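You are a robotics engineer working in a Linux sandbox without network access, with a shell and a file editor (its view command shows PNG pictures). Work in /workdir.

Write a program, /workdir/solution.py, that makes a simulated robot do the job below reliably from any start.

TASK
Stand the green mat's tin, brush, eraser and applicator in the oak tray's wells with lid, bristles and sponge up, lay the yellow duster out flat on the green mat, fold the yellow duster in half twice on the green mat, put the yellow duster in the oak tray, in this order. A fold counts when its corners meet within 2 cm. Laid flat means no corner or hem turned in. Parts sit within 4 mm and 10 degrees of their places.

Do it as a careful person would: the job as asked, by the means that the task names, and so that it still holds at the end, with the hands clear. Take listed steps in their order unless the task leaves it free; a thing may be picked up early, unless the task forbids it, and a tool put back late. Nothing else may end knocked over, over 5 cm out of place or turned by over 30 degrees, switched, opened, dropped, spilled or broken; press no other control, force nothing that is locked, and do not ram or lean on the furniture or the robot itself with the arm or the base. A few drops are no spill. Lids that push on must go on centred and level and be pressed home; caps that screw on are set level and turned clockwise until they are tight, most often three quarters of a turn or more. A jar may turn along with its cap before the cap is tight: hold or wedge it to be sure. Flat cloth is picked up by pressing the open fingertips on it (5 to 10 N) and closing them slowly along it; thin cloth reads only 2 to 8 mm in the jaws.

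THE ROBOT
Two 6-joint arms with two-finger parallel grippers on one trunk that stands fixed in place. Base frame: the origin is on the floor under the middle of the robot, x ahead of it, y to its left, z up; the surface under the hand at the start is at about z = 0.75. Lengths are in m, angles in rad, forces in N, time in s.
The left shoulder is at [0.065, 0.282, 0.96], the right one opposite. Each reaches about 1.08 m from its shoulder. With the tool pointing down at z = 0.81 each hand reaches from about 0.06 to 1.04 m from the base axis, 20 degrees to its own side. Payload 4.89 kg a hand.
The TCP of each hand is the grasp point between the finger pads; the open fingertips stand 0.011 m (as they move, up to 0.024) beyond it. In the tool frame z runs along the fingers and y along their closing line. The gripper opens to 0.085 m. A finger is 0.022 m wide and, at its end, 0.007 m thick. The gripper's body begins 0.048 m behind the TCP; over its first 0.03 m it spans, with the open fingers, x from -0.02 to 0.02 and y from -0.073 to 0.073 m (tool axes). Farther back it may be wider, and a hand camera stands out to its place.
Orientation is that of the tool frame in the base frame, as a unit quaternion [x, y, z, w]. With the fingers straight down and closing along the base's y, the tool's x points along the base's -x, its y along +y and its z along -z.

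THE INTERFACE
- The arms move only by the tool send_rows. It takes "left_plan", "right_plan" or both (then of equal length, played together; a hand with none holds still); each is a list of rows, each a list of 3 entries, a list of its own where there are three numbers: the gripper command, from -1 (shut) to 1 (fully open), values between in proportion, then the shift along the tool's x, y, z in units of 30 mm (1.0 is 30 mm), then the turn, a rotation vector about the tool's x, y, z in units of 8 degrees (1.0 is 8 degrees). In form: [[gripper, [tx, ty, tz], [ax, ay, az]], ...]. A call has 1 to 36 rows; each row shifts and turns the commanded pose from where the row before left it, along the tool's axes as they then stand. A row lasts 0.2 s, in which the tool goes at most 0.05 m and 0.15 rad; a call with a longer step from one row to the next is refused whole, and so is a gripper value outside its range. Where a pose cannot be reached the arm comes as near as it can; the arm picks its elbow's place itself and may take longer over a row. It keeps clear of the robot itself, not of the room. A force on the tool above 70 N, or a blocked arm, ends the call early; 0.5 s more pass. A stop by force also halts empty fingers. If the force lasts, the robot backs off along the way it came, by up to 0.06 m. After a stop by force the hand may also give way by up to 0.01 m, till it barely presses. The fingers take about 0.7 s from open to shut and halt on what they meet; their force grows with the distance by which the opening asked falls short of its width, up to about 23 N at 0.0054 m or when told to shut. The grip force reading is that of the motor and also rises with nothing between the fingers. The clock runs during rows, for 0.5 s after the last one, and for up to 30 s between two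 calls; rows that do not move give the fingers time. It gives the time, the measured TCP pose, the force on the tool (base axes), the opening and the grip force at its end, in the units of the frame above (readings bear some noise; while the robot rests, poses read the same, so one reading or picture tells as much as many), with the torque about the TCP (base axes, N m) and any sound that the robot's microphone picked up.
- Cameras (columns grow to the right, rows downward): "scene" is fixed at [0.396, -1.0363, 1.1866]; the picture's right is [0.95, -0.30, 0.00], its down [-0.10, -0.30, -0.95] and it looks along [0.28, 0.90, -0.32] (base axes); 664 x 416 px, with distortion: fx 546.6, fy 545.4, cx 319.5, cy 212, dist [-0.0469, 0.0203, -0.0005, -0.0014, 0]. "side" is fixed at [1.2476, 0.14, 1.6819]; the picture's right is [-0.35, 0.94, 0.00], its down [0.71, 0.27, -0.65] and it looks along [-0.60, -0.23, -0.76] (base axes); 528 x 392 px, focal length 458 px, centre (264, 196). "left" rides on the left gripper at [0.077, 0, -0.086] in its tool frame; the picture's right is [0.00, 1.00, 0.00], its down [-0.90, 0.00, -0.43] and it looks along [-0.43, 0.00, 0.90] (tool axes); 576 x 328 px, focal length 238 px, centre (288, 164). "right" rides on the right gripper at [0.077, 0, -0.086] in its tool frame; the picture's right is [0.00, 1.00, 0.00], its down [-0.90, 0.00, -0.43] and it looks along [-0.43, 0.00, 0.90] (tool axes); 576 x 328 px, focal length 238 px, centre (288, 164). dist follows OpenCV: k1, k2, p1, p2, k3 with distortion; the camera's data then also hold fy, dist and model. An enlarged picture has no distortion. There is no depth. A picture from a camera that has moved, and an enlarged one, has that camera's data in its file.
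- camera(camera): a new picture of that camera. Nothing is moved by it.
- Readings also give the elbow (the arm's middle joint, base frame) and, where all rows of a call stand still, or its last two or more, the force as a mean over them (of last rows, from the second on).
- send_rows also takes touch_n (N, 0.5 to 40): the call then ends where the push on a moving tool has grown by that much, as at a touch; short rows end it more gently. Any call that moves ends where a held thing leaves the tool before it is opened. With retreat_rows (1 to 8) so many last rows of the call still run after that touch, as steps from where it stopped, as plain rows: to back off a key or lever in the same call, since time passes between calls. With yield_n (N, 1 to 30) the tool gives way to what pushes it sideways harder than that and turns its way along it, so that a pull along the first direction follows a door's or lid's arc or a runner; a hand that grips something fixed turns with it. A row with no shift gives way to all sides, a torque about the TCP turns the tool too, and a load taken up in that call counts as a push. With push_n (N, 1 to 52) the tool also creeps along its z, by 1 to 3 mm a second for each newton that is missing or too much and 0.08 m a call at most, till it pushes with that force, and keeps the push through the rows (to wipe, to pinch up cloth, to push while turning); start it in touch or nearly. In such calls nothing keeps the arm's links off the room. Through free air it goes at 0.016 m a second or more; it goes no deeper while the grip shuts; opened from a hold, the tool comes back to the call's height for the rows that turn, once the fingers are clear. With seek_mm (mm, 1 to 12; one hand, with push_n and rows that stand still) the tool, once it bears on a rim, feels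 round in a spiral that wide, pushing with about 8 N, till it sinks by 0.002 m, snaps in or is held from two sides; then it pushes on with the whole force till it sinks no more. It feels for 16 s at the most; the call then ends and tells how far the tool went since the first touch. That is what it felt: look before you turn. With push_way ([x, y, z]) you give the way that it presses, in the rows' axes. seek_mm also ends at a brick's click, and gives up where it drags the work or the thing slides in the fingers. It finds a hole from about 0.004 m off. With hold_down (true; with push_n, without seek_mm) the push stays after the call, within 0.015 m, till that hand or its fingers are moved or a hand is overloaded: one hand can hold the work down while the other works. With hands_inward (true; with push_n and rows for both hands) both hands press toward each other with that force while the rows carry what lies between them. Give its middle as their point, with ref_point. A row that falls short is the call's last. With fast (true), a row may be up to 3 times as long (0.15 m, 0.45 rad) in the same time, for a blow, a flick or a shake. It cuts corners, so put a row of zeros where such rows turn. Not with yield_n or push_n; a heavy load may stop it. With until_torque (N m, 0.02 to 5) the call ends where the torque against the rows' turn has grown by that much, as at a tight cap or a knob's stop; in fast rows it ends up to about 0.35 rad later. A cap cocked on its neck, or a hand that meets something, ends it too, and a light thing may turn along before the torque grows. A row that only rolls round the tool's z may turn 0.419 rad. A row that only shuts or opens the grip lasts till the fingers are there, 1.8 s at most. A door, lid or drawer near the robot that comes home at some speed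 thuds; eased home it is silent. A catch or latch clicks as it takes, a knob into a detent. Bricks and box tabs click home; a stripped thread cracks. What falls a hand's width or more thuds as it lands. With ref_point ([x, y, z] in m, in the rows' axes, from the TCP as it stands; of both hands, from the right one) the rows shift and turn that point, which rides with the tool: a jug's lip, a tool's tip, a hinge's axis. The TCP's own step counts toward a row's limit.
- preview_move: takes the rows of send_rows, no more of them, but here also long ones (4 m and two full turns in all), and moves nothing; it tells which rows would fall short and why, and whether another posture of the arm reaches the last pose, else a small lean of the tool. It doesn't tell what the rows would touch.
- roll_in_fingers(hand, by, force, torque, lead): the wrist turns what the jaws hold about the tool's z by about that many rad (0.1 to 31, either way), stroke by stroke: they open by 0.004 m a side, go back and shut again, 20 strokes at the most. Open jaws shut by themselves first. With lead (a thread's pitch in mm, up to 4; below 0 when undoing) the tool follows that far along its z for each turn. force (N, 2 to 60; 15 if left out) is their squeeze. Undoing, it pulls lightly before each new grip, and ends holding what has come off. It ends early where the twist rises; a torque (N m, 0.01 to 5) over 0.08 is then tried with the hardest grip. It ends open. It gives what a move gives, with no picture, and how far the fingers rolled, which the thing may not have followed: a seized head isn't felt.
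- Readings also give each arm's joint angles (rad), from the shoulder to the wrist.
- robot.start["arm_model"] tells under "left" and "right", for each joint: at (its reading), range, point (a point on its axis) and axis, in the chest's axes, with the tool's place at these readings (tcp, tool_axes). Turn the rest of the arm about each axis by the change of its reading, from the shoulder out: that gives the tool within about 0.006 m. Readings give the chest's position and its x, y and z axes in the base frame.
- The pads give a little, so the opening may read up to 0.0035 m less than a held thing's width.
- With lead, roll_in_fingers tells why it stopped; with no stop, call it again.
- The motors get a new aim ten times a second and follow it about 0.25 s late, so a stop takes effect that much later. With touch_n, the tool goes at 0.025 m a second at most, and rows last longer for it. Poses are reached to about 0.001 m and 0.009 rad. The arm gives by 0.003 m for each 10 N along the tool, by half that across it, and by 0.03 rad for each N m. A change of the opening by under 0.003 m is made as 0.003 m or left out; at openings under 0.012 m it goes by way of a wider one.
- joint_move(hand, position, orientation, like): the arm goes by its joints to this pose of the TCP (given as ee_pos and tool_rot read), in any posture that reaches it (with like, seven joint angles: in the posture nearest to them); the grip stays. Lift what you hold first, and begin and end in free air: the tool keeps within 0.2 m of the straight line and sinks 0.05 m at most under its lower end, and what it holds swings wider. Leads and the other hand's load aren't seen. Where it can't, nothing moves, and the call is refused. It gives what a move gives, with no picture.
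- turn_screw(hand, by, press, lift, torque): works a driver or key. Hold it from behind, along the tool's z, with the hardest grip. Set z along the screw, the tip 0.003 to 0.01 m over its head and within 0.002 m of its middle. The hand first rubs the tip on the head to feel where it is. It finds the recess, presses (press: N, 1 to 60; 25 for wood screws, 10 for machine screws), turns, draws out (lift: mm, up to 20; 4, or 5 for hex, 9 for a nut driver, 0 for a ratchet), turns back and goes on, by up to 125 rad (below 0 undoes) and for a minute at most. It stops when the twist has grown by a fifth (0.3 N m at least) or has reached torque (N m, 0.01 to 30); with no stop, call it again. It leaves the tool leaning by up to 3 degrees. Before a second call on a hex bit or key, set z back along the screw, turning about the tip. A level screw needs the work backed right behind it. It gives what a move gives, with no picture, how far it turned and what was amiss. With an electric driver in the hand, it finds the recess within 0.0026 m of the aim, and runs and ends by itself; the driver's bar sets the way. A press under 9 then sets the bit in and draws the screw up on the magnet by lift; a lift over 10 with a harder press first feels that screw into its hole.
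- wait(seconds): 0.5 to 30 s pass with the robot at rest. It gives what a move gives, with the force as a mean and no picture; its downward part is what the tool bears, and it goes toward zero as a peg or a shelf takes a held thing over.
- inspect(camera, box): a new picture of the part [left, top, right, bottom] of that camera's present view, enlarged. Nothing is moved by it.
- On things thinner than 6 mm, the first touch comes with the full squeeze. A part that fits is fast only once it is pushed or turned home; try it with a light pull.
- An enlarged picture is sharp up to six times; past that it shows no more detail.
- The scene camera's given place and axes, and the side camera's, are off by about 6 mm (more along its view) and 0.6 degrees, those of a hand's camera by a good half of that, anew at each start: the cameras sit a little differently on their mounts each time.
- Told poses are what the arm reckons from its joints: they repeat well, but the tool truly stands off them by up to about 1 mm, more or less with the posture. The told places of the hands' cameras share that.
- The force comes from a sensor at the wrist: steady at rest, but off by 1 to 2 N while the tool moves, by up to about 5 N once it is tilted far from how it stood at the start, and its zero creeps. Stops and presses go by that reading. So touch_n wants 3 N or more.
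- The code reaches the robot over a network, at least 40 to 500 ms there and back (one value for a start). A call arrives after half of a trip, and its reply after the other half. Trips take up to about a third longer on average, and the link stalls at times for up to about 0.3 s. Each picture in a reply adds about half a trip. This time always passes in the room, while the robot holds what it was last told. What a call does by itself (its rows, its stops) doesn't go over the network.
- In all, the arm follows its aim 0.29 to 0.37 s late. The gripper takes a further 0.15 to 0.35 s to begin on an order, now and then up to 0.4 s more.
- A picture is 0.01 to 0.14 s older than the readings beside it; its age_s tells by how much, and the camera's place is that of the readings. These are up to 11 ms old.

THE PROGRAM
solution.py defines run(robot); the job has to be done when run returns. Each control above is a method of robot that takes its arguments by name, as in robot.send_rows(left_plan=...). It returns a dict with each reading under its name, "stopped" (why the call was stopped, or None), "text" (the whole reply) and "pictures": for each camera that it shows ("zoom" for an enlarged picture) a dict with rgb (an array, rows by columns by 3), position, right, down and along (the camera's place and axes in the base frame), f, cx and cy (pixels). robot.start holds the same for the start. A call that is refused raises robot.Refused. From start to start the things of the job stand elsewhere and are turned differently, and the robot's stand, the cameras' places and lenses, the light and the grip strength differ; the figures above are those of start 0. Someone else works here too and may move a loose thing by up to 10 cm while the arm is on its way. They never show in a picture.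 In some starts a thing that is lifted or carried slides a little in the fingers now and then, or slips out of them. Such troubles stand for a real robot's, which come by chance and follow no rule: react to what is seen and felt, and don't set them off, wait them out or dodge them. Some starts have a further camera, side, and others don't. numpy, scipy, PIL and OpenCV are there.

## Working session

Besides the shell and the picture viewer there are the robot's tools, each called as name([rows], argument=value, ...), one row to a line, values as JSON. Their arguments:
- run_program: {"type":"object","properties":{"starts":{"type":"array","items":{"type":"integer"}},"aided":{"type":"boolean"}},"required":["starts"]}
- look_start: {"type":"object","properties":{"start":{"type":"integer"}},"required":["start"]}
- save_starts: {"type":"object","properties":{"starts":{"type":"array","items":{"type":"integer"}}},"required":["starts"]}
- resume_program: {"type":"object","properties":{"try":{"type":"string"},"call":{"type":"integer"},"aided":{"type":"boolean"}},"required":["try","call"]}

Start 0 reads:
time: 0.0
left_ee_pos: [0.6205, 0.3089, 1.0348]
left_tool_rot: [-0.001, 1.0, 0.0, 0.0]
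left_wrist_force: [0.0, 0.0, 0.0]
left_torque: [0.0, 0.0, 0.0]
left_finger_gap: 0.0852
left_finger_force: 0.1
left_joint angles: [-0.042, 0.182, 0.0, 1.651, 1.831, 1.571, -0.038]
left_elbow: [0.1371, 0.4159, 1.3778]
right_ee_pos: [0.652, -0.1932, 1.0083]
right_tool_rot: [0.0, 1.0, 0.0, 0.0]
right_wrist_force: [0.0, 0.0, 0.0]
right_torque: [0.0, 0.0, 0.0]
right_finger_gap: 0.0852
right_finger_force: 0.1
right_joint angles: [0.154, 0.344, 0.0, 1.511, 1.855, 1.571, 0.154]
right_elbow: [0.201, -0.3908, 1.3601]
chest position: [0.0001, 0.0, 0.9599]
chest axes: [[1.0, -0.0002, 0.0], [0.0002, 1.0, 0.0], [0.0, 0.0, 1.0]]
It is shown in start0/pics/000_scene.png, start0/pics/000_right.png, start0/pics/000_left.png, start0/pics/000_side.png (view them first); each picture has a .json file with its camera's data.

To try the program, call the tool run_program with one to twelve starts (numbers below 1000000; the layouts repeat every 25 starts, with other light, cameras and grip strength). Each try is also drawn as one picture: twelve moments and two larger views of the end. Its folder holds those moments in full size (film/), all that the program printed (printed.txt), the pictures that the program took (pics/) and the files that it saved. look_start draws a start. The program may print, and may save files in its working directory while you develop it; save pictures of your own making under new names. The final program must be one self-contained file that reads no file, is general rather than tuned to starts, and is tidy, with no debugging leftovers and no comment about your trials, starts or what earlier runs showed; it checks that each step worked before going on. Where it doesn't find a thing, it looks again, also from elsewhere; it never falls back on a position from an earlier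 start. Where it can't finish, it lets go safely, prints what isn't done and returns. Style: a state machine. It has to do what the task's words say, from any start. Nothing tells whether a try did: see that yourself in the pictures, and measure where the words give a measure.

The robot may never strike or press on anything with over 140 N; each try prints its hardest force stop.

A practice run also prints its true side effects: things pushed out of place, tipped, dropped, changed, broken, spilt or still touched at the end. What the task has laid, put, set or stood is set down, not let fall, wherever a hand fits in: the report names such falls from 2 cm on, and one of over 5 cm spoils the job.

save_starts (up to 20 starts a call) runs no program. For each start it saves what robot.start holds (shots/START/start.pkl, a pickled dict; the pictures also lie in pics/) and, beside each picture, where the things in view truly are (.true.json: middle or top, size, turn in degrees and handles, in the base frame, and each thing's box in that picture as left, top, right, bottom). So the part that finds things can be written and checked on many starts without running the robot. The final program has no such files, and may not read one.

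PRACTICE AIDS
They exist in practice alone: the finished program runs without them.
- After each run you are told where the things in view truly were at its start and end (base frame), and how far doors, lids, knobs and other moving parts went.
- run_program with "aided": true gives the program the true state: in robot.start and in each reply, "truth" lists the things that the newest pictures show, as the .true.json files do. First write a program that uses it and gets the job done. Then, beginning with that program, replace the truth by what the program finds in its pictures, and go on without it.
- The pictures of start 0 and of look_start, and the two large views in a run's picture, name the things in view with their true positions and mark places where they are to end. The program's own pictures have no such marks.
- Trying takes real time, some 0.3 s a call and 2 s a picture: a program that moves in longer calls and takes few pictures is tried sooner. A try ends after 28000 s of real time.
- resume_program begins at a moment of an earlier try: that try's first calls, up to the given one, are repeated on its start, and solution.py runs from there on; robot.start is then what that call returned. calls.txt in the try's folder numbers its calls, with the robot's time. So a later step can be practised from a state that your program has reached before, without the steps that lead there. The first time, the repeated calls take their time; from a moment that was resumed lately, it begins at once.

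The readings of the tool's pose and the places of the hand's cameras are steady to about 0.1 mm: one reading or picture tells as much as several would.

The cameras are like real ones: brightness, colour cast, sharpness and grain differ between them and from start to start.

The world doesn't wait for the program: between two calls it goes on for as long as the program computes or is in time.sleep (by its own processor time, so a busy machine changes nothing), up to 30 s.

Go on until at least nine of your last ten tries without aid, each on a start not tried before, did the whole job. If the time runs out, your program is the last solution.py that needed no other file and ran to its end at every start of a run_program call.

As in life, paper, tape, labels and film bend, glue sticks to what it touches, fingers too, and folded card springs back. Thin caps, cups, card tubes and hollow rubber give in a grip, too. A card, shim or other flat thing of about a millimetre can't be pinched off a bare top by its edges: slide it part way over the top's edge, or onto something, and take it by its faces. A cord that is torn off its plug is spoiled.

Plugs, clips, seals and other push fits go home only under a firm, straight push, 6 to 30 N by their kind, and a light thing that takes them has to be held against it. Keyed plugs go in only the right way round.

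```bash
cd /workdir; ls -laR . | head -60; for f in start0/pics/*.json; do echo $f; cat $f; echo; done; nproc; free -g; python3 -V; python3 -c "import cv2, scipy, numpy; print(cv2.__version__, scipy.__version__, numpy.__version__)"
```

```text
.:
total 16
drwxr-xr-x  4 agent agent 4096 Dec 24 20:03 .
drwxr-xr-x 22 root  root  4096 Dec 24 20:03 ..
drwxr-xr-x  2 agent agent 4096 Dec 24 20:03 pics
drwxr-xr-x  3 agent agent 4096 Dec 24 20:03 start0

./pics:
total 8
drwxr-xr-x 2 agent agent 4096 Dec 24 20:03 .
drwxr-xr-x 4 agent agent 4096 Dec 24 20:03 ..

./start0:
total 12
drwxr-xr-x 3 agent agent 4096 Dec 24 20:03 .
drwxr-xr-x 4 agent agent 4096 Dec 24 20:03 ..
drwxr-xr-x 2 agent agent 4096 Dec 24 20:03 pics

./start0/pics:
total 1452
drwxr-xr-x 2 agent agent   4096 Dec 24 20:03 .
drwxr-xr-x 3 agent agent   4096 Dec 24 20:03 ..
-rw-r--r-- 1 agent agent    196 Jan  1  1970 000_left.json
-rw-r--r-- 1 agent agent 296514 Jan  1  1970 000_left.png
-rw-r--r-- 1 agent agent    195 Jan  1  1970 000_right.json
-rw-r--r-- 1 agent agent 349468 Jan  1  1970 000_right.png
-rw-r--r-- 1 agent agent    278 Jan  1  1970 000_scene.json
-rw-r--r-- 1 agent agent 434540 Jan  1  1970 000_scene.png
-rw-r--r-- 1 agent agent    194 Jan  1  1970 000_side.json
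-rw-r--r-- 1 agent agent 372249 Jan  1  1970 000_side.png
start0/pics/000_left.json
{"position": [0.5443, 0.3091, 1.1209], "right": [-0.0016, 1.0, -0.0002], "down": [0.9026, 0.0016, 0.4306], "along": [0.4306, 0.0005, -0.9026], "f": 238.4, "cx": 288.0, "cy": 164.0, "age_s": 0.049}
start0/pics/000_right.json
{"position": [0.5744, -0.193, 1.0955], "right": [0.001, 1.0, 0.0001], "down": [0.9025, -0.0011, 0.4307], "along": [0.4307, -0.0003, -0.9025], "f": 238.4, "cx": 288.0, "cy": 164.0, "age_s": 0.018}
start0/pics/000_scene.json
{"position": [0.396, -1.0363, 1.1866], "right": [0.9546, -0.2979, 0.0], "down": [-0.0951, -0.3049, -0.9476], "along": [0.2823, 0.9046, -0.3194], "f": 546.6, "cx": 319.5, "cy": 212.0, "fy": 545.4, "dist": [-0.0469, 0.0203, -0.0005, -0.0014, 0], "model": "radial", "age_s": 0.069}
start0/pics/000_side.json
{"position": [1.2476, 0.14, 1.6819], "right": [-0.3511, 0.9363, 0.0], "down": [0.7148, 0.268, -0.646], "along": [-0.6049, -0.2268, -0.7634], "f": 458.4, "cx": 264.0, "cy": 196.0, "age_s": 0.058}
2
               total        used        free      shared  buff/cache   available
Mem:               3           0           3           0           0           3
Swap:              0           0           0
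Python 3.13.15
4.12.0 1.16.1 2.3.5
```

View /workdir/start0/pics/000_scene.png

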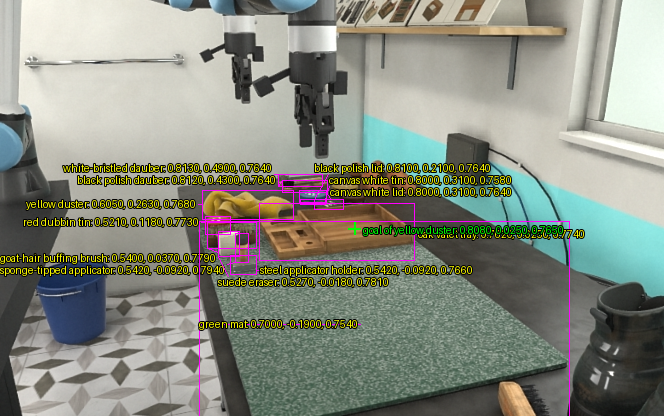

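View /workdir/start0/pics/000_side.png

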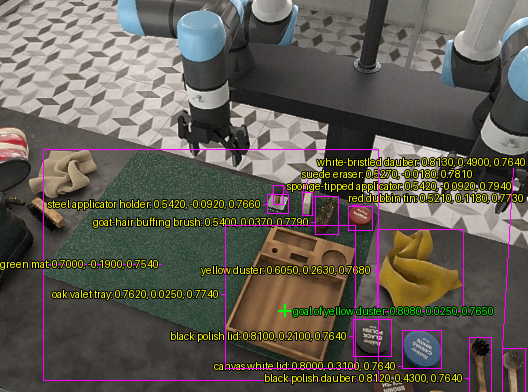

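View /workdir/start0/pics/000_left.png

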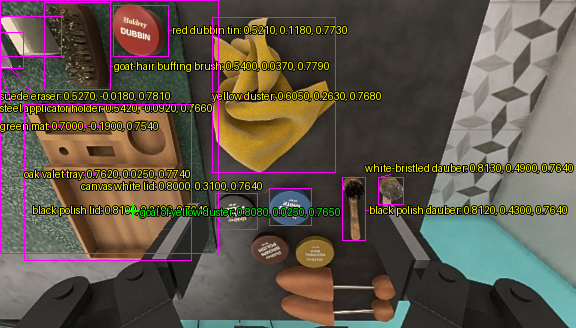

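View /workdir/start0/pics/000_right.png

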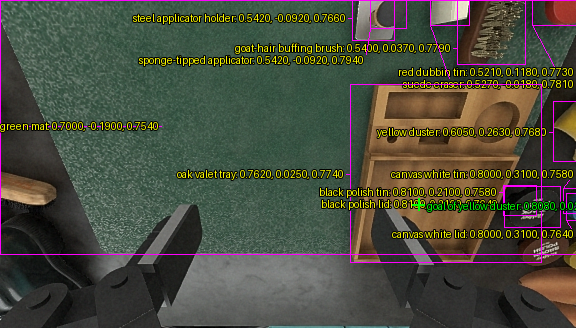

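save_starts(starts=[0,1,2,3,4,5,6,7,8,9,10,11,12,13,14,15,16,17,18,19])

```text
shots/0: start.pkl, pics/000_scene.true.json, pics/000_right.true.json, pics/000_left.true.json, pics/000_side.true.json
shots/1: start.pkl, pics/000_scene.true.json, pics/000_right.true.json, pics/000_left.true.json, pics/000_side.true.json
shots/2: start.pkl, pics/000_scene.true.json, pics/000_right.true.json, pics/000_left.true.json, pics/000_side.true.json
shots/3: start.pkl, pics/000_scene.true.json, pics/000_right.true.json, pics/000_left.true.json, pics/000_side.true.json
shots/4: start.pkl, pics/000_scene.true.json, pics/000_right.true.json, pics/000_left.true.json, pics/000_side.true.json
shots/5: start.pkl, pics/000_scene.true.json, pics/000_right.true.json, pics/000_left.true.json, pics/000_side.true.json
shots/6: start.pkl, pics/000_scene.true.json, pics/000_right.true.json, pics/000_left.true.json, pics/000_side.true.json
shots/7: start.pkl, pics/000_scene.true.json, pics/000_right.true.json, pics/000_left.true.json, pics/000_side.true.json
shots/8: start.pkl, pics/000_scene.true.json, pics/000_right.true.json, pics/000_left.true.json, pics/000_side.true.json
shots/9: start.pkl, pics/000_scene.true.json, pics/000_right.true.json, pics/000_left.true.json, pics/000_side.true.json
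shots/10: start.pkl, pics/000_scene.true.json, pics/000_right.true.json, pics/000_left.true.json, pics/000_side.true.json
shots/11: start.pkl, pics/000_scene.true.json, pics/000_right.true.json, pics/000_left.true.json, pics/000_side.true.json
shots/12: start.pkl, pics/000_scene.true.json, pics/000_right.true.json, pics/000_left.true.json, pics/000_side.true.json
shots/13: start.pkl, pics/000_scene.true.json, pics/000_right.true.json, pics/000_left.true.json, pics/000_side.true.json
shots/14: start.pkl, pics/000_scene.true.json, pics/000_right.true.json, pics/000_left.true.json, pics/000_side.true.json
shots/15: start.pkl, pics/000_scene.true.json, pics/000_right.true.json, pics/000_left.true.json, pics/000_side.true.json
shots/16: start.pkl, pics/000_scene.true.json, pics/000_right.true.json, pics/000_left.true.json, pics/000_side.true.json
shots/17: start.pkl, pics/000_scene.true.json, pics/000_right.true.json, pics/000_left.true.json, pics/000_side.true.json
shots/18: start.pkl, pics/000_scene.true.json, pics/000_right.true.json, pics/000_left.true.json, pics/000_side.true.json
shots/19: start.pkl, pics/000_scene.true.json, pics/000_right.true.json, pics/000_left.true.json, pics/000_side.true.json
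```

save_starts(starts=[20,21,22,23,24])

```text
shots/20: start.pkl, pics/000_scene.true.json, pics/000_right.true.json, pics/000_left.true.json, pics/000_side.true.json
shots/21: start.pkl, pics/000_scene.true.json, pics/000_right.true.json, pics/000_left.true.json, pics/000_side.true.json
shots/22: start.pkl, pics/000_scene.true.json, pics/000_right.true.json, pics/000_left.true.json, pics/000_side.true.json
shots/23: start.pkl, pics/000_scene.true.json, pics/000_right.true.json, pics/000_left.true.json, pics/000_side.true.json
shots/24: start.pkl, pics/000_scene.true.json, pics/000_right.true.json, pics/000_left.true.json, pics/000_side.true.json
```

```bash
cd /workdir; ls -la shots/0 shots/0/pics; cat shots/0/pics/000_side.true.json; echo; python3 -c "
import pickle
s=pickle.load(open('shots/0/start.pkl','rb'))
for k,v in s.items():
    if k=='pictures':
        for c,p in v.items(): print(c,{a:(b.shape if hasattr(b,'shape') else b) for a,b in p.items()})
    else: print(k,':',v)
"; pip list 2>/dev/null
```

```text
shots/0:
total 2540
drwxr-xr-x  3 agent agent    4096 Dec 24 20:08 .
drwxr-xr-x 27 agent agent    4096 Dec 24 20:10 ..
drwxr-xr-x  2 agent agent    4096 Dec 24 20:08 pics
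-rw-r--r--  1 agent agent 2588322 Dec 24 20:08 start.pkl

shots/0/pics:
total 1412
drwxr-xr-x 2 agent agent   4096 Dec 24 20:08 .
drwxr-xr-x 3 agent agent   4096 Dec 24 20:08 ..
-rw-r--r-- 1 agent agent    196 Jan  1  1970 000_left.json
-rw-r--r-- 1 agent agent 287713 Jan  1  1970 000_left.png
-rw-r--r-- 1 agent agent   2723 Jan  1  1970 000_left.true.json
-rw-r--r-- 1 agent agent    195 Jan  1  1970 000_right.json
-rw-r--r-- 1 agent agent 338572 Jan  1  1970 000_right.png
-rw-r--r-- 1 agent agent   2755 Jan  1  1970 000_right.true.json
-rw-r--r-- 1 agent agent    278 Jan  1  1970 000_scene.json
-rw-r--r-- 1 agent agent 413698 Jan  1  1970 000_scene.png
-rw-r--r-- 1 agent agent   2804 Jan  1  1970 000_scene.true.json
-rw-r--r-- 1 agent agent    194 Jan  1  1970 000_side.json
-rw-r--r-- 1 agent agent 356258 Jan  1  1970 000_side.png
-rw-r--r-- 1 agent agent   2774 Jan  1  1970 000_side.true.json
{"time_s": 0.0, "things": [{"name": "red dubbin tin", "centre": [0.521, 0.118, 0.773], "size": [0.056, 0.056, 0.029], "yaw": 77.0, "tilt": 0, "foot_top_z": [0.759, 0.788], "box": [348, 206, 372, 230]}, {"name": "goat-hair buffing brush", "centre": [0.54, 0.037, 0.779], "size": [0.1, 0.033, 0.041], "yaw": -4.0, "tilt": 0, "foot_top_z": [0.759, 0.8], "box": [315, 196, 338, 234]}, {"name": "sponge-tipped applicator", "centre": [0.542, -0.092, 0.794], "size": [0.025, 0.025, 0.063], "yaw": -90.0, "tilt": 0, "foot_top_z": [0.763, 0.826], "box": [273, 185, 283, 204]}, {"name": "suede eraser", "centre": [0.527, -0.018, 0.781], "size": [0.04, 0.016, 0.045], "yaw": 10.0, "tilt": 0, "foot_top_z": [0.759, 0.804], "box": [302, 192, 312, 215]}, {"name": "yellow duster", "centre": [0.605, 0.263, 0.768], "corners": [[0.73, 0.256, 0.761], [0.612, 0.379, 0.751], [0.503, 0.282, 0.759], [0.673, 0.194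, 0.766]], "top_z": 0.809, "own_corners": [[0.503, 0.282, 0.759], [0.525, 0.203, 0.759], [0.692, 0.275, 0.751], [0.612, 0.379, 0.751]], "lies_open": 0.28, "box": [377, 229, 463, 311]}, {"name": "green mat", "top": [0.7, -0.31, 0.759], "size": [0.39, 0.42], "yaw": 180.0}, {"name": "oak tray", "top": [0.808, 0.025, 0.765], "size": [0.19, 0.184], "yaw": 180.0}, {"name": "green mat", "centre": [0.7, -0.19, 0.754], "size": [0.7, 0.44, 0.009], "yaw": -90.0, "tilt": 0, "foot_top_z": [0.75, 0.759], "box": [43, 149, 378, 380]}, {"name": "steel applicator holder", "centre": [0.542, -0.092, 0.766], "size": [0.044, 0.044, 0.015], "yaw": -90.0, "tilt": 0, "foot_top_z": [0.759, 0.774], "box": [267, 194, 288, 213]}, {"name": "canvas white lid", "centre": [0.8, 0.31, 0.764], "size": [0.076, 0.075, 0.011], "yaw": -105.0, "tilt": 0, "foot_top_z": [0.759, 0.77], "box": [402, 330, 441, 368]}, {"name": "canvas white tin", "centre": [0.8, 0.31, 0.758], "size": [0.07, 0.07, 0.016], "yaw": -105.0, "tilt": 0, "foot_top_z": [0.75, 0.766]}, {"name": "oak valet tray", "centre": [0.762, 0.025, 0.774], "size": [0.206, 0.292, 0.03], "yaw": -90.0, "tilt": 0, "foot_top_z": [0.759, 0.789], "box": [225, 225, 355, 368]}, {"name": "black polish lid", "centre": [0.81, 0.21, 0.764], "size": [0.076, 0.075, 0.011], "yaw": -80.0, "tilt": 0, "foot_top_z": [0.759, 0.77], "box": [353, 319, 391, 356]}, {"name": "black polish dauber", "centre": [0.812, 0.43, 0.764], "size": [0.143, 0.036, 0.029], "yaw": 10.0, "tilt": 0, "foot_top_z": [0.75, 0.779], "box": [469, 337, 491, 392]}, {"name": "black polish tin", "centre": [0.81, 0.21, 0.758], "size": [0.07, 0.07, 0.016], "yaw": -80.0, "tilt": 0, "foot_top_z": [0.75, 0.766]}, {"name": "white-bristled dauber", "centre": [0.813, 0.49, 0.764], "size": [0.143, 0.036, 0.029], "yaw":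 5.0, "tilt": 0, "foot_top_z": [0.75, 0.779], "box": [502, 348, 525, 392]}]}
stopped : None
text : time: 0.0
left_ee_pos: [0.6205, 0.3089, 1.0348]
left_tool_rot: [-0.001, 1.0, 0.0, 0.0]
left_wrist_force: [0.0, 0.0, 0.0]
left_torque: [0.0, 0.0, 0.0]
left_finger_gap: 0.0852
left_finger_force: 0.1
left_joint angles: [-0.042, 0.182, 0.0, 1.651, 1.831, 1.571, -0.038]
left_elbow: [0.1371, 0.4159, 1.3778]
right_ee_pos: [0.652, -0.1932, 1.0083]
right_tool_rot: [0.0, 1.0, 0.0, 0.0]
right_wrist_force: [0.0, 0.0, 0.0]
right_torque: [0.0, 0.0, 0.0]
right_finger_gap: 0.0852
right_finger_force: 0.1
right_joint angles: [0.154, 0.344, 0.0, 1.511, 1.855, 1.571, 0.154]
right_elbow: [0.201, -0.3908, 1.3601]
chest position: [0.0001, 0.0, 0.9599]
chest axes: [[1.0, -0.0002, 0.0], [0.0002, 1.0, 0.0], [0.0, 0.0, 1.0]]
time : 0.0
left_ee_pos : [0.6205, 0.3089, 1.0348]
left_tool_rot : [-0.001, 1.0, 0.0, 0.0]
left_wrist_force : [0.0, 0.0, 0.0]
left_torque : [0.0, 0.0, 0.0]
left_finger_gap : 0.0852
left_finger_force : 0.1
left_joint angles : [-0.042, 0.182, 0.0, 1.651, 1.831, 1.571, -0.038]
left_elbow : [0.1371, 0.4159, 1.3778]
right_ee_pos : [0.652, -0.1932, 1.0083]
right_tool_rot : [0.0, 1.0, 0.0, 0.0]
right_wrist_force : [0.0, 0.0, 0.0]
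right_torque : [0.0, 0.0, 0.0]
right_finger_gap : 0.0852
right_finger_force : 0.1
right_joint angles : [0.154, 0.344, 0.0, 1.511, 1.855, 1.571, 0.154]
right_elbow : [0.201, -0.3908, 1.3601]
chest position : [0.0001, 0.0, 0.9599]
chest axes : [[1.0, -0.0002, 0.0], [0.0002, 1.0, 0.0], [0.0, 0.0, 1.0]]
scene {'position': (3,), 'right': (3,), 'down': (3,), 'along': (3,), 'f': 546.6, 'cx': 319.5, 'cy': 212.0, 'fy': 545.4, 'dist': (5,), 'model': 'radial', 'age_s': 0.069, 'rgb': (416, 664, 3)}
right {'position': (3,), 'right': (3,), 'down': (3,), 'along': (3,), 'f': 238.4, 'cx': 288.0, 'cy': 164.0, 'age_s': 0.018, 'rgb': (328, 576, 3)}
left {'position': (3,), 'right': (3,), 'down': (3,), 'along': (3,), 'f': 238.4, 'cx': 288.0, 'cy': 164.0, 'age_s': 0.049, 'rgb': (328, 576, 3)}
side {'position': (3,), 'right': (3,), 'down': (3,), 'along': (3,), 'f': 458.4, 'cx': 264.0, 'cy': 196.0, 'age_s': 0.058, 'rgb': (392, 528, 3)}
arm_model : {'left': {'at': [-0.04136, 0.18117, 0.0, 1.65038, 1.83137, 1.5708, -0.03892], 'range': [[-2.96706, 2.96706], [-1.65806, 1.95477], [0.0, 0.0], [0.03491, 2.86234], [-1.15192, 4.76475], [-2.96706, 2.96706], [-3.05433, 3.05433]], 'point': [[0.06, 0.42, 0.0], [0.0657, 0.2821, 0.0], [0.0657, 0.2821, 0.0], [0.1368, 0.4162, 0.418], [0.5153, 0.4319, 0.317], [0.5205, 0.305, 0.317], [0.6204, 0.3091, 0.217]], 'axis': [[0.0, 0.0, -1.0], [-0.0414, 0.9991, 0.0], [0.0, 0.0, 0.0], [-0.0414, 0.9991, 0.0], [0.0414, -0.9991, 0.0], [0.9991, 0.0414, -0.0002], [0.0002, 0.0, 1.0]], 'slides': [False, False, False, False, False, False, False], 'tcp': [0.6204, 0.3091, 0.0749], 'tool_axes': [[-1.0, -0.0025, 0.0002], [-0.0025, 1.0, 0.0], [-0.0002, 0.0, -1.0]]}, 'right': {'at': [0.15289, 0.344, 0.0, 1.51111, 1.85511, 1.57045, 0.15341], 'range': [[-2.96706, 2.96706], [-1.65806, 1.95477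], [0.0, 0.0], [0.03491, 2.86234], [-1.15192, 4.76475], [-2.96706, 2.96706], [-3.05433, 3.05433]], 'point': [[0.06, -0.42, 0.0], [0.039, -0.2836, 0.0], [0.039, -0.2836, 0.0], [0.2006, -0.3913, 0.4001], [0.5725, -0.334, 0.2902], [0.5531, -0.2084, 0.2902], [0.652, -0.1932, 0.1902]], 'axis': [[0.0, 0.0, 1.0], [-0.1523, 0.9883, 0.0], [0.0, 0.0, 0.0], [-0.1523, 0.9883, 0.0], [0.1523, -0.9883, 0.0], [-0.9883, -0.1523, -0.0001], [0.0, 0.0004, -1.0]], 'slides': [False, False, False, False, False, False, False], 'tcp': [0.652, -0.1931, 0.0481], 'tool_axes': [[-1.0, 0.0005, 0.0], [0.0005, 1.0, 0.0004], [0.0, 0.0004, -1.0]]}}
```

```bash
cd /workdir; cat > tools_show.py <<'E'
import pickle, json, glob, numpy as np, cv2
for s in range(25):
    th={}
    for f in sorted(glob.glob(f'shots/{s}/pics/*.true.json')):
        for t in json.load(open(f))['things']:
            th[t['name']+('' if 'centre' in t else ' TOP')]=t
    st=pickle.load(open(f'shots/{s}/start.pkl','rb'))
    print('=====',s,list(st['pictures']), st['left_ee_pos'], st['right_ee_pos'], st['chest position'], st['pictures']['scene']['position'], st['pictures'].get('side',{}).get('position'))
    for n,t in th.items():
        if any(k in n for k in ['dubbin','buffing','applicator','eraser','duster','mat','tray']):
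            print('  ',n,{k:v for k,v in t.items() if k not in('name','box','foot_top_z','corners')})
    print('   others:',[(n,t['centre'][:2]) for n,t in th.items() if not any(k in n for k in ['dubbin','buffing','applicator','eraser','duster','mat','tray'])])
E
python3 tools_show.py | head -150
```

```text
===== 0 ['scene', 'right', 'left', 'side'] [0.6205, 0.3089, 1.0348] [0.652, -0.1932, 1.0083] [0.0001, 0.0, 0.9599] [ 0.396  -1.0363  1.1866] [1.2476 0.14   1.6819]
   red dubbin tin {'centre': [0.521, 0.118, 0.773], 'size': [0.056, 0.056, 0.029], 'yaw': 77.0, 'tilt': 0}
   goat-hair buffing brush {'centre': [0.54, 0.037, 0.779], 'size': [0.1, 0.033, 0.041], 'yaw': -4.0, 'tilt': 0}
   sponge-tipped applicator {'centre': [0.542, -0.092, 0.794], 'size': [0.025, 0.025, 0.063], 'yaw': -90.0, 'tilt': 0}
   suede eraser {'centre': [0.527, -0.018, 0.781], 'size': [0.04, 0.016, 0.045], 'yaw': 10.0, 'tilt': 0}
   yellow duster {'centre': [0.605, 0.263, 0.768], 'top_z': 0.809, 'own_corners': [[0.503, 0.282, 0.759], [0.525, 0.203, 0.759], [0.692, 0.275, 0.751], [0.612, 0.379, 0.751]], 'lies_open': 0.28}
   green mat TOP {'top': [0.7, -0.31, 0.759], 'size': [0.39, 0.42], 'yaw': 180.0}
   oak tray TOP {'top': [0.808, 0.025, 0.765], 'size': [0.19, 0.184], 'yaw': 180.0}
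   green mat {'centre': [0.7, -0.19, 0.754], 'size': [0.7, 0.44, 0.009], 'yaw': -90.0, 'tilt': 0}
   steel applicator holder {'centre': [0.542, -0.092, 0.766], 'size': [0.044, 0.044, 0.015], 'yaw': -90.0, 'tilt': 0}
   oak valet tray {'centre': [0.762, 0.025, 0.774], 'size': [0.206, 0.292, 0.03], 'yaw': -90.0, 'tilt': 0}
   others: [('canvas white lid', [0.8, 0.31]), ('canvas white tin', [0.8, 0.31]), ('black polish lid', [0.81, 0.21]), ('black polish dauber', [0.812, 0.43]), ('black polish tin', [0.81, 0.21]), ('white-bristled dauber', [0.813, 0.49])]
===== 1 ['scene', 'right', 'left', 'side'] [0.6121, 0.3186, 1.0254] [0.5389, -0.1564, 1.0167] [0.0001, 0.0, 0.9601] [ 0.9977 -0.9032  1.2316] [ 1.4985 -0.2952  1.5315]
   red dubbin tin {'centre': [0.709, 0.241, 0.773], 'size': [0.056, 0.056, 0.029], 'yaw': -167.0, 'tilt': 0}
   goat-hair buffing brush {'centre': [0.67, 0.138, 0.779], 'size': [0.1, 0.033, 0.041], 'yaw': -46.0, 'tilt': 0}
   sponge-tipped applicator {'centre': [0.692, 0.008, 0.794], 'size': [0.025, 0.025, 0.063], 'yaw': -90.0, 'tilt': 0}
   suede eraser {'centre': [0.641, 0.055, 0.781], 'size': [0.04, 0.016, 0.045], 'yaw': 1.0, 'tilt': 0}
   yellow duster {'centre': [0.73, 0.434, 0.765], 'top_z': 0.811, 'own_corners': [[0.626, 0.467, 0.751], [0.628, 0.387, 0.76], [0.809, 0.44, 0.751], [0.78, 0.547, 0.753]], 'lies_open': 0.33}
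   green mat TOP {'top': [0.85, -0.21, 0.759], 'size': [0.39, 0.42], 'yaw': 180.0}
   oak tray TOP {'top': [0.958, 0.125, 0.765], 'size': [0.19, 0.184], 'yaw': 180.0}
   steel applicator holder {'centre': [0.692, 0.008, 0.766], 'size': [0.044, 0.044, 0.015], 'yaw': -90.0, 'tilt': 0}
   green mat {'centre': [0.85, -0.09, 0.754], 'size': [0.7, 0.44, 0.009], 'yaw': -90.0, 'tilt': 0}
   oak valet tray {'centre': [0.912, 0.125, 0.774], 'size': [0.206, 0.292, 0.03], 'yaw': -90.0, 'tilt': 0}
   others: [('black polish lid', [0.96, 0.31]), ('canvas white lid', [0.95, 0.41]), ('black polish tin', [0.96, 0.31]), ('canvas white tin', [0.95, 0.41])]
===== 2 ['scene', 'right', 'left', 'side'] [0.5783, 0.2969, 1.0955] [0.5508, -0.1033, 1.0764] [0.0, -0.0, 0.9598] [1.0667 0.9247 1.2929] [ 1.0611 -0.8497  1.9256]
   red dubbin tin {'centre': [0.689, 0.256, 0.773], 'size': [0.056, 0.056, 0.029], 'yaw': -132.0, 'tilt': 0}
   goat-hair buffing brush {'centre': [0.689, 0.166, 0.779], 'size': [0.1, 0.033, 0.041], 'yaw': 159.0, 'tilt': 0}
   sponge-tipped applicator {'centre': [0.692, 0.008, 0.794], 'size': [0.025, 0.025, 0.063], 'yaw': -90.0, 'tilt': 0}
   suede eraser {'centre': [0.631, 0.068, 0.781], 'size': [0.04, 0.016, 0.045], 'yaw': -128.0, 'tilt': 0}
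   yellow duster {'centre': [0.746, 0.414, 0.765], 'top_z': 0.799, 'own_corners': [[0.633, 0.411, 0.751], [0.663, 0.341, 0.76], [0.825, 0.438, 0.751], [0.782, 0.528, 0.753]], 'lies_open': 0.31}
   green mat TOP {'top': [0.85, -0.21, 0.759], 'size': [0.39, 0.42], 'yaw': 180.0}
   oak tray TOP {'top': [0.958, 0.125, 0.765], 'size': [0.19, 0.184], 'yaw': 180.0}
   steel applicator holder {'centre': [0.692, 0.008, 0.766], 'size': [0.044, 0.044, 0.015], 'yaw': -90.0, 'tilt': 0}
   green mat {'centre': [0.85, -0.09, 0.754], 'size': [0.7, 0.44, 0.009], 'yaw': -90.0, 'tilt': 0}
   others: []
===== 3 ['scene', 'right', 'left', 'side'] [0.6337, 0.3582, 1.0638] [0.5401, -0.1496, 1.065] [0.0001, -0.0001, 0.9601] [ 1.366  -0.7483  1.2676] [ 1.4529 -0.1165  1.6555]
   red dubbin tin {'centre': [0.692, 0.165, 0.773], 'size': [0.056, 0.056, 0.029], 'yaw': -90.0, 'tilt': 0}
   goat-hair buffing brush {'centre': [0.69, 0.087, 0.779], 'size': [0.1, 0.033, 0.041], 'yaw': -4.0, 'tilt': 0}
   sponge-tipped applicator {'centre': [0.692, -0.042, 0.794], 'size': [0.025, 0.025, 0.063], 'yaw': -90.0, 'tilt': 0}
   suede eraser {'centre': [0.709, 0.012, 0.781], 'size': [0.04, 0.016, 0.045], 'yaw': -175.0, 'tilt': 0}
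   yellow duster {'centre': [0.755, 0.303, 0.766], 'top_z': 0.797, 'own_corners': [[0.657, 0.342, 0.751], [0.661, 0.261, 0.758], [0.848, 0.306, 0.751], [0.777, 0.405, 0.751]], 'lies_open': 0.29}
   green mat TOP {'top': [0.85, -0.26, 0.759], 'size': [0.39, 0.42], 'yaw': 180.0}
   oak tray TOP {'top': [0.958, 0.075, 0.765], 'size': [0.19, 0.184], 'yaw': 180.0}
   steel applicator holder {'centre': [0.692, -0.042, 0.766], 'size': [0.044, 0.044, 0.015], 'yaw': -90.0, 'tilt': 0}
   green mat {'centre': [0.85, -0.14, 0.754], 'size': [0.7, 0.44, 0.009], 'yaw': -90.0, 'tilt': 0}
   others: [('canvas white lid', [0.95, 0.36]), ('canvas white tin', [0.95, 0.36]), ('black polish dauber', [0.962, 0.48])]
===== 4 ['scene', 'right', 'left', 'side'] [0.5768, 0.1955, 1.049] [0.6382, -0.3782, 1.0431] [-0.0001, 0.0, 0.9601] [0.4976 0.7988 1.1059] [0.9058 0.3961 1.7612]
   red dubbin tin {'centre': [0.698, 0.041, 0.773], 'size': [0.056, 0.056, 0.029], 'yaw': -107.0, 'tilt': 0}
   goat-hair buffing brush {'centre': [0.69, -0.063, 0.779], 'size': [0.1, 0.033, 0.041], 'yaw': -4.0, 'tilt': 0}
   sponge-tipped applicator {'centre': [0.692, -0.192, 0.794], 'size': [0.025, 0.025, 0.063], 'yaw': -90.0, 'tilt': 0}
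   suede eraser {'centre': [0.657, -0.116, 0.781], 'size': [0.04, 0.016, 0.045], 'yaw': -102.0, 'tilt': 0}
   yellow duster {'centre': [0.744, 0.194, 0.766], 'top_z': 0.806, 'own_corners': [[0.623, 0.215, 0.757], [0.657, 0.143, 0.761], [0.831, 0.201, 0.751], [0.744, 0.295, 0.751]], 'lies_open': 0.29}
   green mat TOP {'top': [0.85, -0.41, 0.759], 'size': [0.39, 0.42], 'yaw': 180.0}
   oak tray TOP {'top': [0.958, -0.075, 0.765], 'size': [0.19, 0.184], 'yaw': 180.0}
   steel applicator holder {'centre': [0.692, -0.192, 0.766], 'size': [0.044, 0.044, 0.015], 'yaw': -90.0, 'tilt': 0}
   green mat {'centre': [0.85, -0.29, 0.754], 'size': [0.7, 0.44, 0.009], 'yaw': -90.0, 'tilt': 0}
   others: []
===== 5 ['scene', 'right', 'left', 'side'] [0.5732, 0.3165, 1.0188] [0.5269, -0.1909, 1.0532] [-0.0001, 0.0001, 0.9599] [ 0.8286 -0.9657  1.2106] [0.9484 0.4909 1.7382]
   red dubbin tin {'centre': [0.536, 0.186, 0.773], 'size': [0.056, 0.056, 0.029], 'yaw': 81.0, 'tilt': 0}
   goat-hair buffing brush {'centre': [0.54, 0.087, 0.779], 'size': [0.1, 0.033, 0.041], 'yaw': -4.0, 'tilt': 0}
   sponge-tipped applicator {'centre': [0.542, -0.042, 0.794], 'size': [0.025, 0.025, 0.063], 'yaw': -90.0, 'tilt': 0}
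   suede eraser {'centre': [0.482, -0.088, 0.781], 'size': [0.04, 0.016, 0.045], 'yaw': -158.0, 'tilt': 0}
   yellow duster {'centre': [0.61, 0.346, 0.766], 'top_z': 0.811, 'own_corners': [[0.518, 0.379, 0.751], [0.513, 0.301, 0.76], [0.711, 0.342, 0.751], [0.696, 0.426, 0.751]], 'lies_open': 0.32}
   green mat TOP {'top': [0.7, -0.26, 0.759], 'size': [0.39, 0.42], 'yaw': 180.0}
   oak tray TOP {'top': [0.808, 0.075, 0.765], 'size': [0.19, 0.184], 'yaw': 180.0}
   steel applicator holder {'centre': [0.542, -0.042, 0.766], 'size': [0.044, 0.044, 0.015], 'yaw': -90.0, 'tilt': 0}
   green mat {'centre': [0.7, -0.14, 0.754], 'size': [0.7, 0.44, 0.009], 'yaw': -90.0, 'tilt': 0}
   oak valet tray {'centre': [0.762, 0.075, 0.774], 'size': [0.206, 0.292, 0.03], 'yaw': -90.0, 'tilt': 0}
   others: [('canvas white lid', [0.8, 0.36]), ('canvas white tin', [0.8, 0.36]), ('black polish lid', [0.81, 0.26]), ('black polish tin', [0.81, 0.26]), ('black polish dauber', [0.812, 0.48]), ('white-bristled dauber', [0.813, 0.54])]
===== 6 ['scene', 'right', 'left', 'side'] [0.5777, 0.1895, 1.0682] [0.597, -0.2875, 1.0722] [0.0001, 0.0002, 0.96] [0.2662 0.8141 1.1637] [1.1234 0.2847 1.7351]
   red dubbin tin {'centre': [0.549, 0.095, 0.773], 'size': [0.056, 0.056, 0.029], 'yaw': -114.0, 'tilt': 0}
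   goat-hair buffing brush {'centre': [0.613, -0.021, 0.779], 'size': [0.1, 0.033, 0.041], 'yaw': 79.0, 'tilt': 0}
   sponge-tipped applicator {'centre': [0.592, -0.142, 0.794], 'size': [0.025, 0.025, 0.063], 'yaw': -90.0, 'tilt': 0}
   suede eraser {'centre': [0.598, -0.094, 0.781], 'size': [0.04, 0.016, 0.045], 'yaw': 3.0, 'tilt': 0}
   yellow duster {'centre': [0.633, 0.281, 0.765], 'top_z': 0.801, 'own_corners': [[0.531, 0.286, 0.751], [0.553, 0.21, 0.761], [0.731, 0.298, 0.751], [0.617, 0.38, 0.751]], 'lies_open': 0.3}
   green mat TOP {'top': [0.75, -0.36, 0.759], 'size': [0.39, 0.42], 'yaw': 180.0}
   oak tray TOP {'top': [0.858, -0.025, 0.765], 'size': [0.19, 0.184], 'yaw': 180.0}
   steel applicator holder {'centre': [0.592, -0.142, 0.766], 'size': [0.044, 0.044, 0.015], 'yaw': -90.0, 'tilt': 0}
   green mat {'centre': [0.75, -0.24, 0.754], 'size': [0.7, 0.44, 0.009], 'yaw': -90.0, 'tilt': 0}
   oak valet tray {'centre': [0.812, -0.025, 0.774], 'size': [0.206, 0.292, 0.03], 'yaw': -90.0, 'tilt': 0}
   others: [('canvas white lid', [0.85, 0.26]), ('black polish lid', [0.86, 0.16]), ('canvas white tin', [0.85, 0.26]), ('black polish tin', [0.86, 0.16]), ('black polish dauber', [0.862, 0.38])]
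===== 7 ['scene', 'right', 'left', 'side'] [0.5432, 0.3896, 1.066] [0.5334, -0.173, 1.0379] [-0.0, -0.0, 0.9599] [0.1244 0.9001 1.1194] [ 1.013  -0.7356  1.4905]
   red dubbin tin {'centre': [0.556, 0.215, 0.773], 'size': [0.056, 0.056, 0.029], 'yaw': 130.0, 'tilt': 0}
   goat-hair buffing brush {'centre': [0.59, 0.137, 0.779], 'size': [0.1, 0.033, 0.041], 'yaw': -4.0, 'tilt': 0}
   sponge-tipped applicator {'centre': [0.592, 0.008, 0.794], 'size': [0.025, 0.025, 0.063], 'yaw': -90.0, 'tilt': 0}
   suede eraser {'centre': [0.533, 0.027, 0.781], 'size': [0.04, 0.016, 0.045], 'yaw': -106.0, 'tilt': 0}
   yellow duster {'centre': [0.648, 0.433, 0.767], 'top_z': 0.808, 'own_corners': [[0.562, 0.451, 0.751], [0.57, 0.38, 0.765], [0.734, 0.445, 0.751], [0.641, 0.527, 0.751]], 'lies_open': 0.26}
   green mat TOP {'top': [0.75, -0.21, 0.759], 'size': [0.39, 0.42], 'yaw': 180.0}
   oak tray TOP {'top': [0.858, 0.125, 0.765], 'size': [0.19, 0.184], 'yaw': 180.0}
   steel applicator holder {'centre': [0.592, 0.008, 0.766], 'size': [0.044, 0.044, 0.015], 'yaw': -90.0, 'tilt': 0}
   green mat {'centre': [0.75, -0.09, 0.754], 'size': [0.7, 0.44, 0.009], 'yaw': -90.0, 'tilt': 0}
   others: [('canvas white lid', [0.85, 0.41]), ('canvas white tin', [0.85, 0.41]), ('black polish lid', [0.86, 0.31]), ('black polish dauber', [0.862, 0.53]), ('black polish tin', [0.86, 0.31])]
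===== 8 ['scene', 'right', 'left', 'side'] [0.5733, 0.1529, 1.0943] [0.5739, -0.2889, 1.0449] [-0.0001, 0.0, 0.9599] [1.1203 0.7253 1.2422] [ 1.1642 -0.4235  1.7511]
   red dubbin tin {'centre': [0.559, 0.079, 0.773], 'size': [0.056, 0.056, 0.029], 'yaw': -118.0, 'tilt': 0}
   goat-hair buffing brush {'centre': [0.572, -0.036, 0.779], 'size': [0.1, 0.033, 0.041], 'yaw': -144.0, 'tilt': 0}
   sponge-tipped applicator {'centre': [0.592, -0.142, 0.794], 'size': [0.025, 0.025, 0.063], 'yaw': -90.0, 'tilt': 0}
   suede eraser {'centre': [0.537, -0.202, 0.781], 'size': [0.04, 0.016, 0.045], 'yaw': -55.0, 'tilt': 0}
   yellow duster {'centre': [0.632, 0.245, 0.766], 'top_z': 0.797, 'own_corners': [[0.56, 0.294, 0.751], [0.531, 0.218, 0.76], [0.722, 0.226, 0.751], [0.71, 0.33, 0.751]], 'lies_open': 0.3}
   green mat TOP {'top': [0.75, -0.36, 0.759], 'size': [0.39, 0.42], 'yaw': 180.0}
   oak tray TOP {'top': [0.858, -0.025, 0.765], 'size': [0.19, 0.184], 'yaw': 180.0}
   steel applicator holder {'centre': [0.592, -0.142, 0.766], 'size': [0.044, 0.044, 0.015], 'yaw': -90.0, 'tilt': 0}
   green mat {'centre': [0.75, -0.24, 0.754], 'size': [0.7, 0.44, 0.009], 'yaw': -90.0, 'tilt': 0}
   oak valet tray {'centre': [0.812, -0.025, 0.774], 'size': [0.206, 0.292, 0.03], 'yaw': -90.0, 'tilt': 0}
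   others: [('black polish lid', [0.86, 0.16]), ('canvas white lid', [0.85, 0.26]), ('black polish tin', [0.86, 0.16]), ('canvas white tin', [0.85, 0.26])]
===== 9 ['scene', 'right', 'left', 'side'] [0.5396, 0.1523, 1.0341] [0.5255, -0.1933, 1.0992] [-0.0, 0.0002, 0.9597] [0.1921 0.7214 1.2738] [ 1.0979 -0.704   1.6275]
   red dubbin tin {'centre': [0.602, 0.085, 0.773], 'size': [0.056, 0.056, 0.029], 'yaw': 9.0, 'tilt': 0}
   goat-hair buffing brush {'centre': [0.602, -0.037, 0.779], 'size': [0.1, 0.033, 0.041], 'yaw': -61.0, 'tilt': 0}
   sponge-tipped applicator {'centre': [0.592, -0.142, 0.794], 'size': [0.025, 0.025, 0.063], 'yaw': -90.0, 'tilt': 0}
   suede eraser {'centre': [0.543, -0.204, 0.781], 'size': [0.04, 0.016, 0.045], 'yaw': 139.0, 'tilt': 0}
   yellow duster {'centre': [0.626, 0.257, 0.768], 'top_z': 0.802, 'own_corners': [[0.529, 0.299, 0.751], [0.527, 0.219, 0.759], [0.711, 0.249, 0.751], [0.662, 0.363, 0.768]], 'lies_open': 0.3}
   green mat TOP {'top': [0.75, -0.36, 0.759], 'size': [0.39, 0.42], 'yaw': -180.0}
   oak tray TOP {'top': [0.858, -0.025, 0.765], 'size': [0.19, 0.184], 'yaw': 180.0}
   steel applicator holder {'centre': [0.592, -0.142, 0.766], 'size': [0.044, 0.044, 0.015], 'yaw': -90.0, 'tilt': 0}
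   oak valet tray {'centre': [0.812, -0.025, 0.774], 'size': [0.206, 0.292, 0.03], 'yaw': -90.0, 'tilt': 0}
   green mat {'centre': [0.75, -0.24, 0.754], 'size': [0.7, 0.44, 0.009], 'yaw': -90.0, 'tilt': 0}
   others: [('black polish lid', [0.86, 0.16]), ('black polish tin', [0.86, 0.16]), ('canvas white lid', [0.85, 0.26]), ('canvas white tin', [0.85, 0.26])]
===== 10 ['scene', 'right', 'left', 'side'] [0.5588, 0.3766, 1.0364] [0.5518, -0.0989, 1.1064] [0.0001, -0.0, 0.9598] [0.832  1.0324 1.1167] [ 1.35   -0.4722  1.5728]
   red dubbin tin {'centre': [0.66, 0.227, 0.773], 'size': [0.056, 0.056, 0.029], 'yaw': -69.0, 'tilt': 0}
   goat-hair buffing brush {'centre': [0.69, 0.137, 0.779], 'size': [0.1, 0.033, 0.041], 'yaw': -4.0, 'tilt': 0}
   sponge-tipped applicator {'centre': [0.692, 0.008, 0.794], 'size': [0.025, 0.025, 0.063], 'yaw': -90.0, 'tilt': 0}
   suede eraser {'centre': [0.636, -0.053, 0.781], 'size': [0.04, 0.016, 0.045], 'yaw': 119.0, 'tilt': 0}
   yellow duster {'centre': [0.75, 0.445, 0.768], 'top_z': 0.818, 'own_corners': [[0.659, 0.469, 0.751], [0.663, 0.389, 0.76], [0.833, 0.463, 0.751], [0.8, 0.553, 0.751]], 'lies_open': 0.27}
   green mat TOP {'top': [0.85, -0.21, 0.759], 'size': [0.39, 0.42], 'yaw': -180.0}
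   oak tray TOP {'top': [0.958, 0.125, 0.765], 'size': [0.19, 0.184], 'yaw': -180.0}
   steel applicator holder {'centre': [0.692, 0.008, 0.766], 'size': [0.044, 0.044, 0.015], 'yaw': -90.0, 'tilt': 0}
   others: []
===== 11 ['scene', 'right', 'left', 'side'] [0.5978, 0.2312, 1.0983] [0.6583, -0.3558, 1.0173] [-0.0, 0.0001, 0.96] [-0.0204 -0.9046  1.1033] [1.2932 0.2148 1.6368]
   red dubbin tin {'centre': [0.536, -0.215, 0.773], 'size': [0.056, 0.056, 0.029], 'yaw': -155.0, 'tilt': 0}
   goat-hair buffing brush {'centre': [0.59, -0.013, 0.779], 'size': [0.1, 0.033, 0.041], 'yaw': -4.0, 'tilt': 0}
   sponge-tipped applicator {'centre': [0.592, -0.142, 0.794], 'size': [0.025, 0.025, 0.063], 'yaw': -90.0, 'tilt': 0}
   suede eraser {'centre': [0.587, 0.052, 0.781], 'size': [0.04, 0.016, 0.045], 'yaw': 32.0, 'tilt': 0}
   yellow duster {'centre': [0.638, 0.219, 0.765], 'top_z': 0.804, 'own_corners': [[0.548, 0.226, 0.751], [0.552, 0.153, 0.759], [0.737, 0.234, 0.751], [0.616, 0.308, 0.751]], 'lies_open': 0.33}
   green mat TOP {'top': [0.75, -0.36, 0.759], 'size': [0.39, 0.42], 'yaw': 180.0}
   oak tray TOP {'top': [0.858, -0.025, 0.765], 'size': [0.19, 0.184], 'yaw': 180.0}
   green mat {'centre': [0.75, -0.24, 0.754], 'size': [0.7, 0.44, 0.009], 'yaw': -90.0, 'tilt': 0}
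   steel applicator holder {'centre': [0.592, -0.142, 0.766], 'size': [0.044, 0.044, 0.015], 'yaw': -90.0, 'tilt': 0}
   oak valet tray {'centre': [0.812, -0.025, 0.774], 'size': [0.206, 0.292, 0.03], 'yaw': -90.0, 'tilt': 0}
   others: [('canvas white lid', [0.85, 0.26]), ('canvas white tin', [0.85, 0.26]), ('black polish lid', [0.86, 0.16]), ('black polish tin', [0.86, 0.16]), ('black polish dauber', [0.862, 0.38]), ('beige rag', [0.692, -0.719])]
===== 12 ['scene', 'right', 'left', 'side'] [0.6133, 0.3736, 1.0412] [0.5843, -0.1248, 1.0279] [-0.0001, 0.0, 0.9599] [0.8065 0.9784 1.1404] [ 1.3404 -0.1028  1.7101]
   red dubbin tin {'centre': [0.595, 0.165, 0.773], 'size': [0.056, 0.056, 0.029], 'yaw': 38.0, 'tilt': 0}
   goat-hair buffing brush {'centre': [0.64, 0.087, 0.779], 'size': [0.1, 0.033, 0.041], 'yaw': -4.0, 'tilt': 0}
   sponge-tipped applicator {'centre': [0.642, -0.042, 0.794], 'size': [0.025, 0.025, 0.063], 'yaw': -90.0, 'tilt': 0}
   suede eraser {'centre': [0.606, 0.03, 0.781], 'size': [0.04, 0.016, 0.045], 'yaw': -43.0, 'tilt': 0}
   yellow duster {'centre': [0.71, 0.305, 0.766], 'top_z': 0.811, 'own_corners': [[0.605, 0.318, 0.767], [0.624, 0.246, 0.758], [0.807, 0.33, 0.751], [0.699, 0.389, 0.751]], 'lies_open': 0.29}
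   green mat TOP {'top': [0.8, -0.26, 0.759], 'size': [0.39, 0.42], 'yaw': 180.0}
   oak tray TOP {'top': [0.908, 0.075, 0.765], 'size': [0.19, 0.184], 'yaw': 180.0}
   steel applicator holder {'centre': [0.642, -0.042, 0.766], 'size': [0.044, 0.044, 0.015], 'yaw': -90.0, 'tilt': 0}
   green mat {'centre': [0.8, -0.14, 0.754], 'size': [0.7, 0.44, 0.009], 'yaw': -90.0, 'tilt': 0}
   oak valet tray {'centre': [0.862, 0.075, 0.774], 'size': [0.206, 0.292, 0.03], 'yaw': -90.0, 'tilt': 0}
   others: [('canvas white lid', [0.9, 0.36]), ('canvas white tin', [0.9, 0.36]), ('black polish dauber', [0.912, 0.48]), ('black polish lid', [0.91, 0.26]), ('black polish tin', [0.91, 0.26]), ('white-bristled dauber', [0.913, 0.54])]Traceback (most recent call last):
  File "/workdir/tools_show.py", line 11, in <module>
    print('  ',n,{k:v for k,v in t.items() if k not in('name','box','foot_top_z','corners')})
    ~~~~~^^^^^^^^^^^^^^^^^^^^^^^^^^^^^^^^^^^^^^^^^^^^^^^^^^^^^^^^^^^^^^^^^^^^^^^^^^^^^^^^^^^^
BrokenPipeError: [Errno 32] Broken pipe
```

```bash
cd /workdir; python3 - <<'E'
import cv2, numpy as np, os
for cam in ['side','scene','left','right']:
    ims=[]
    for s in range(25):
        im=cv2.imread(f'shots/{s}/pics/000_{cam}.png')
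        if im is None: im=np.zeros((300,400,3),np.uint8)
        im=cv2.resize(im,(400,int(400*0.7)),interpolation=cv2.INTER_AREA)
        cv2.putText(im,str(s),(5,20),0,0.7,(0,0,255),2)
        ims.append(im)
    cv2.imwrite(f'/tmp/m_{cam}.png',np.vstack([np.hstack(ims[i*5:i*5+5]) for i in range(5)]))
E
```

```text
(no output)
```

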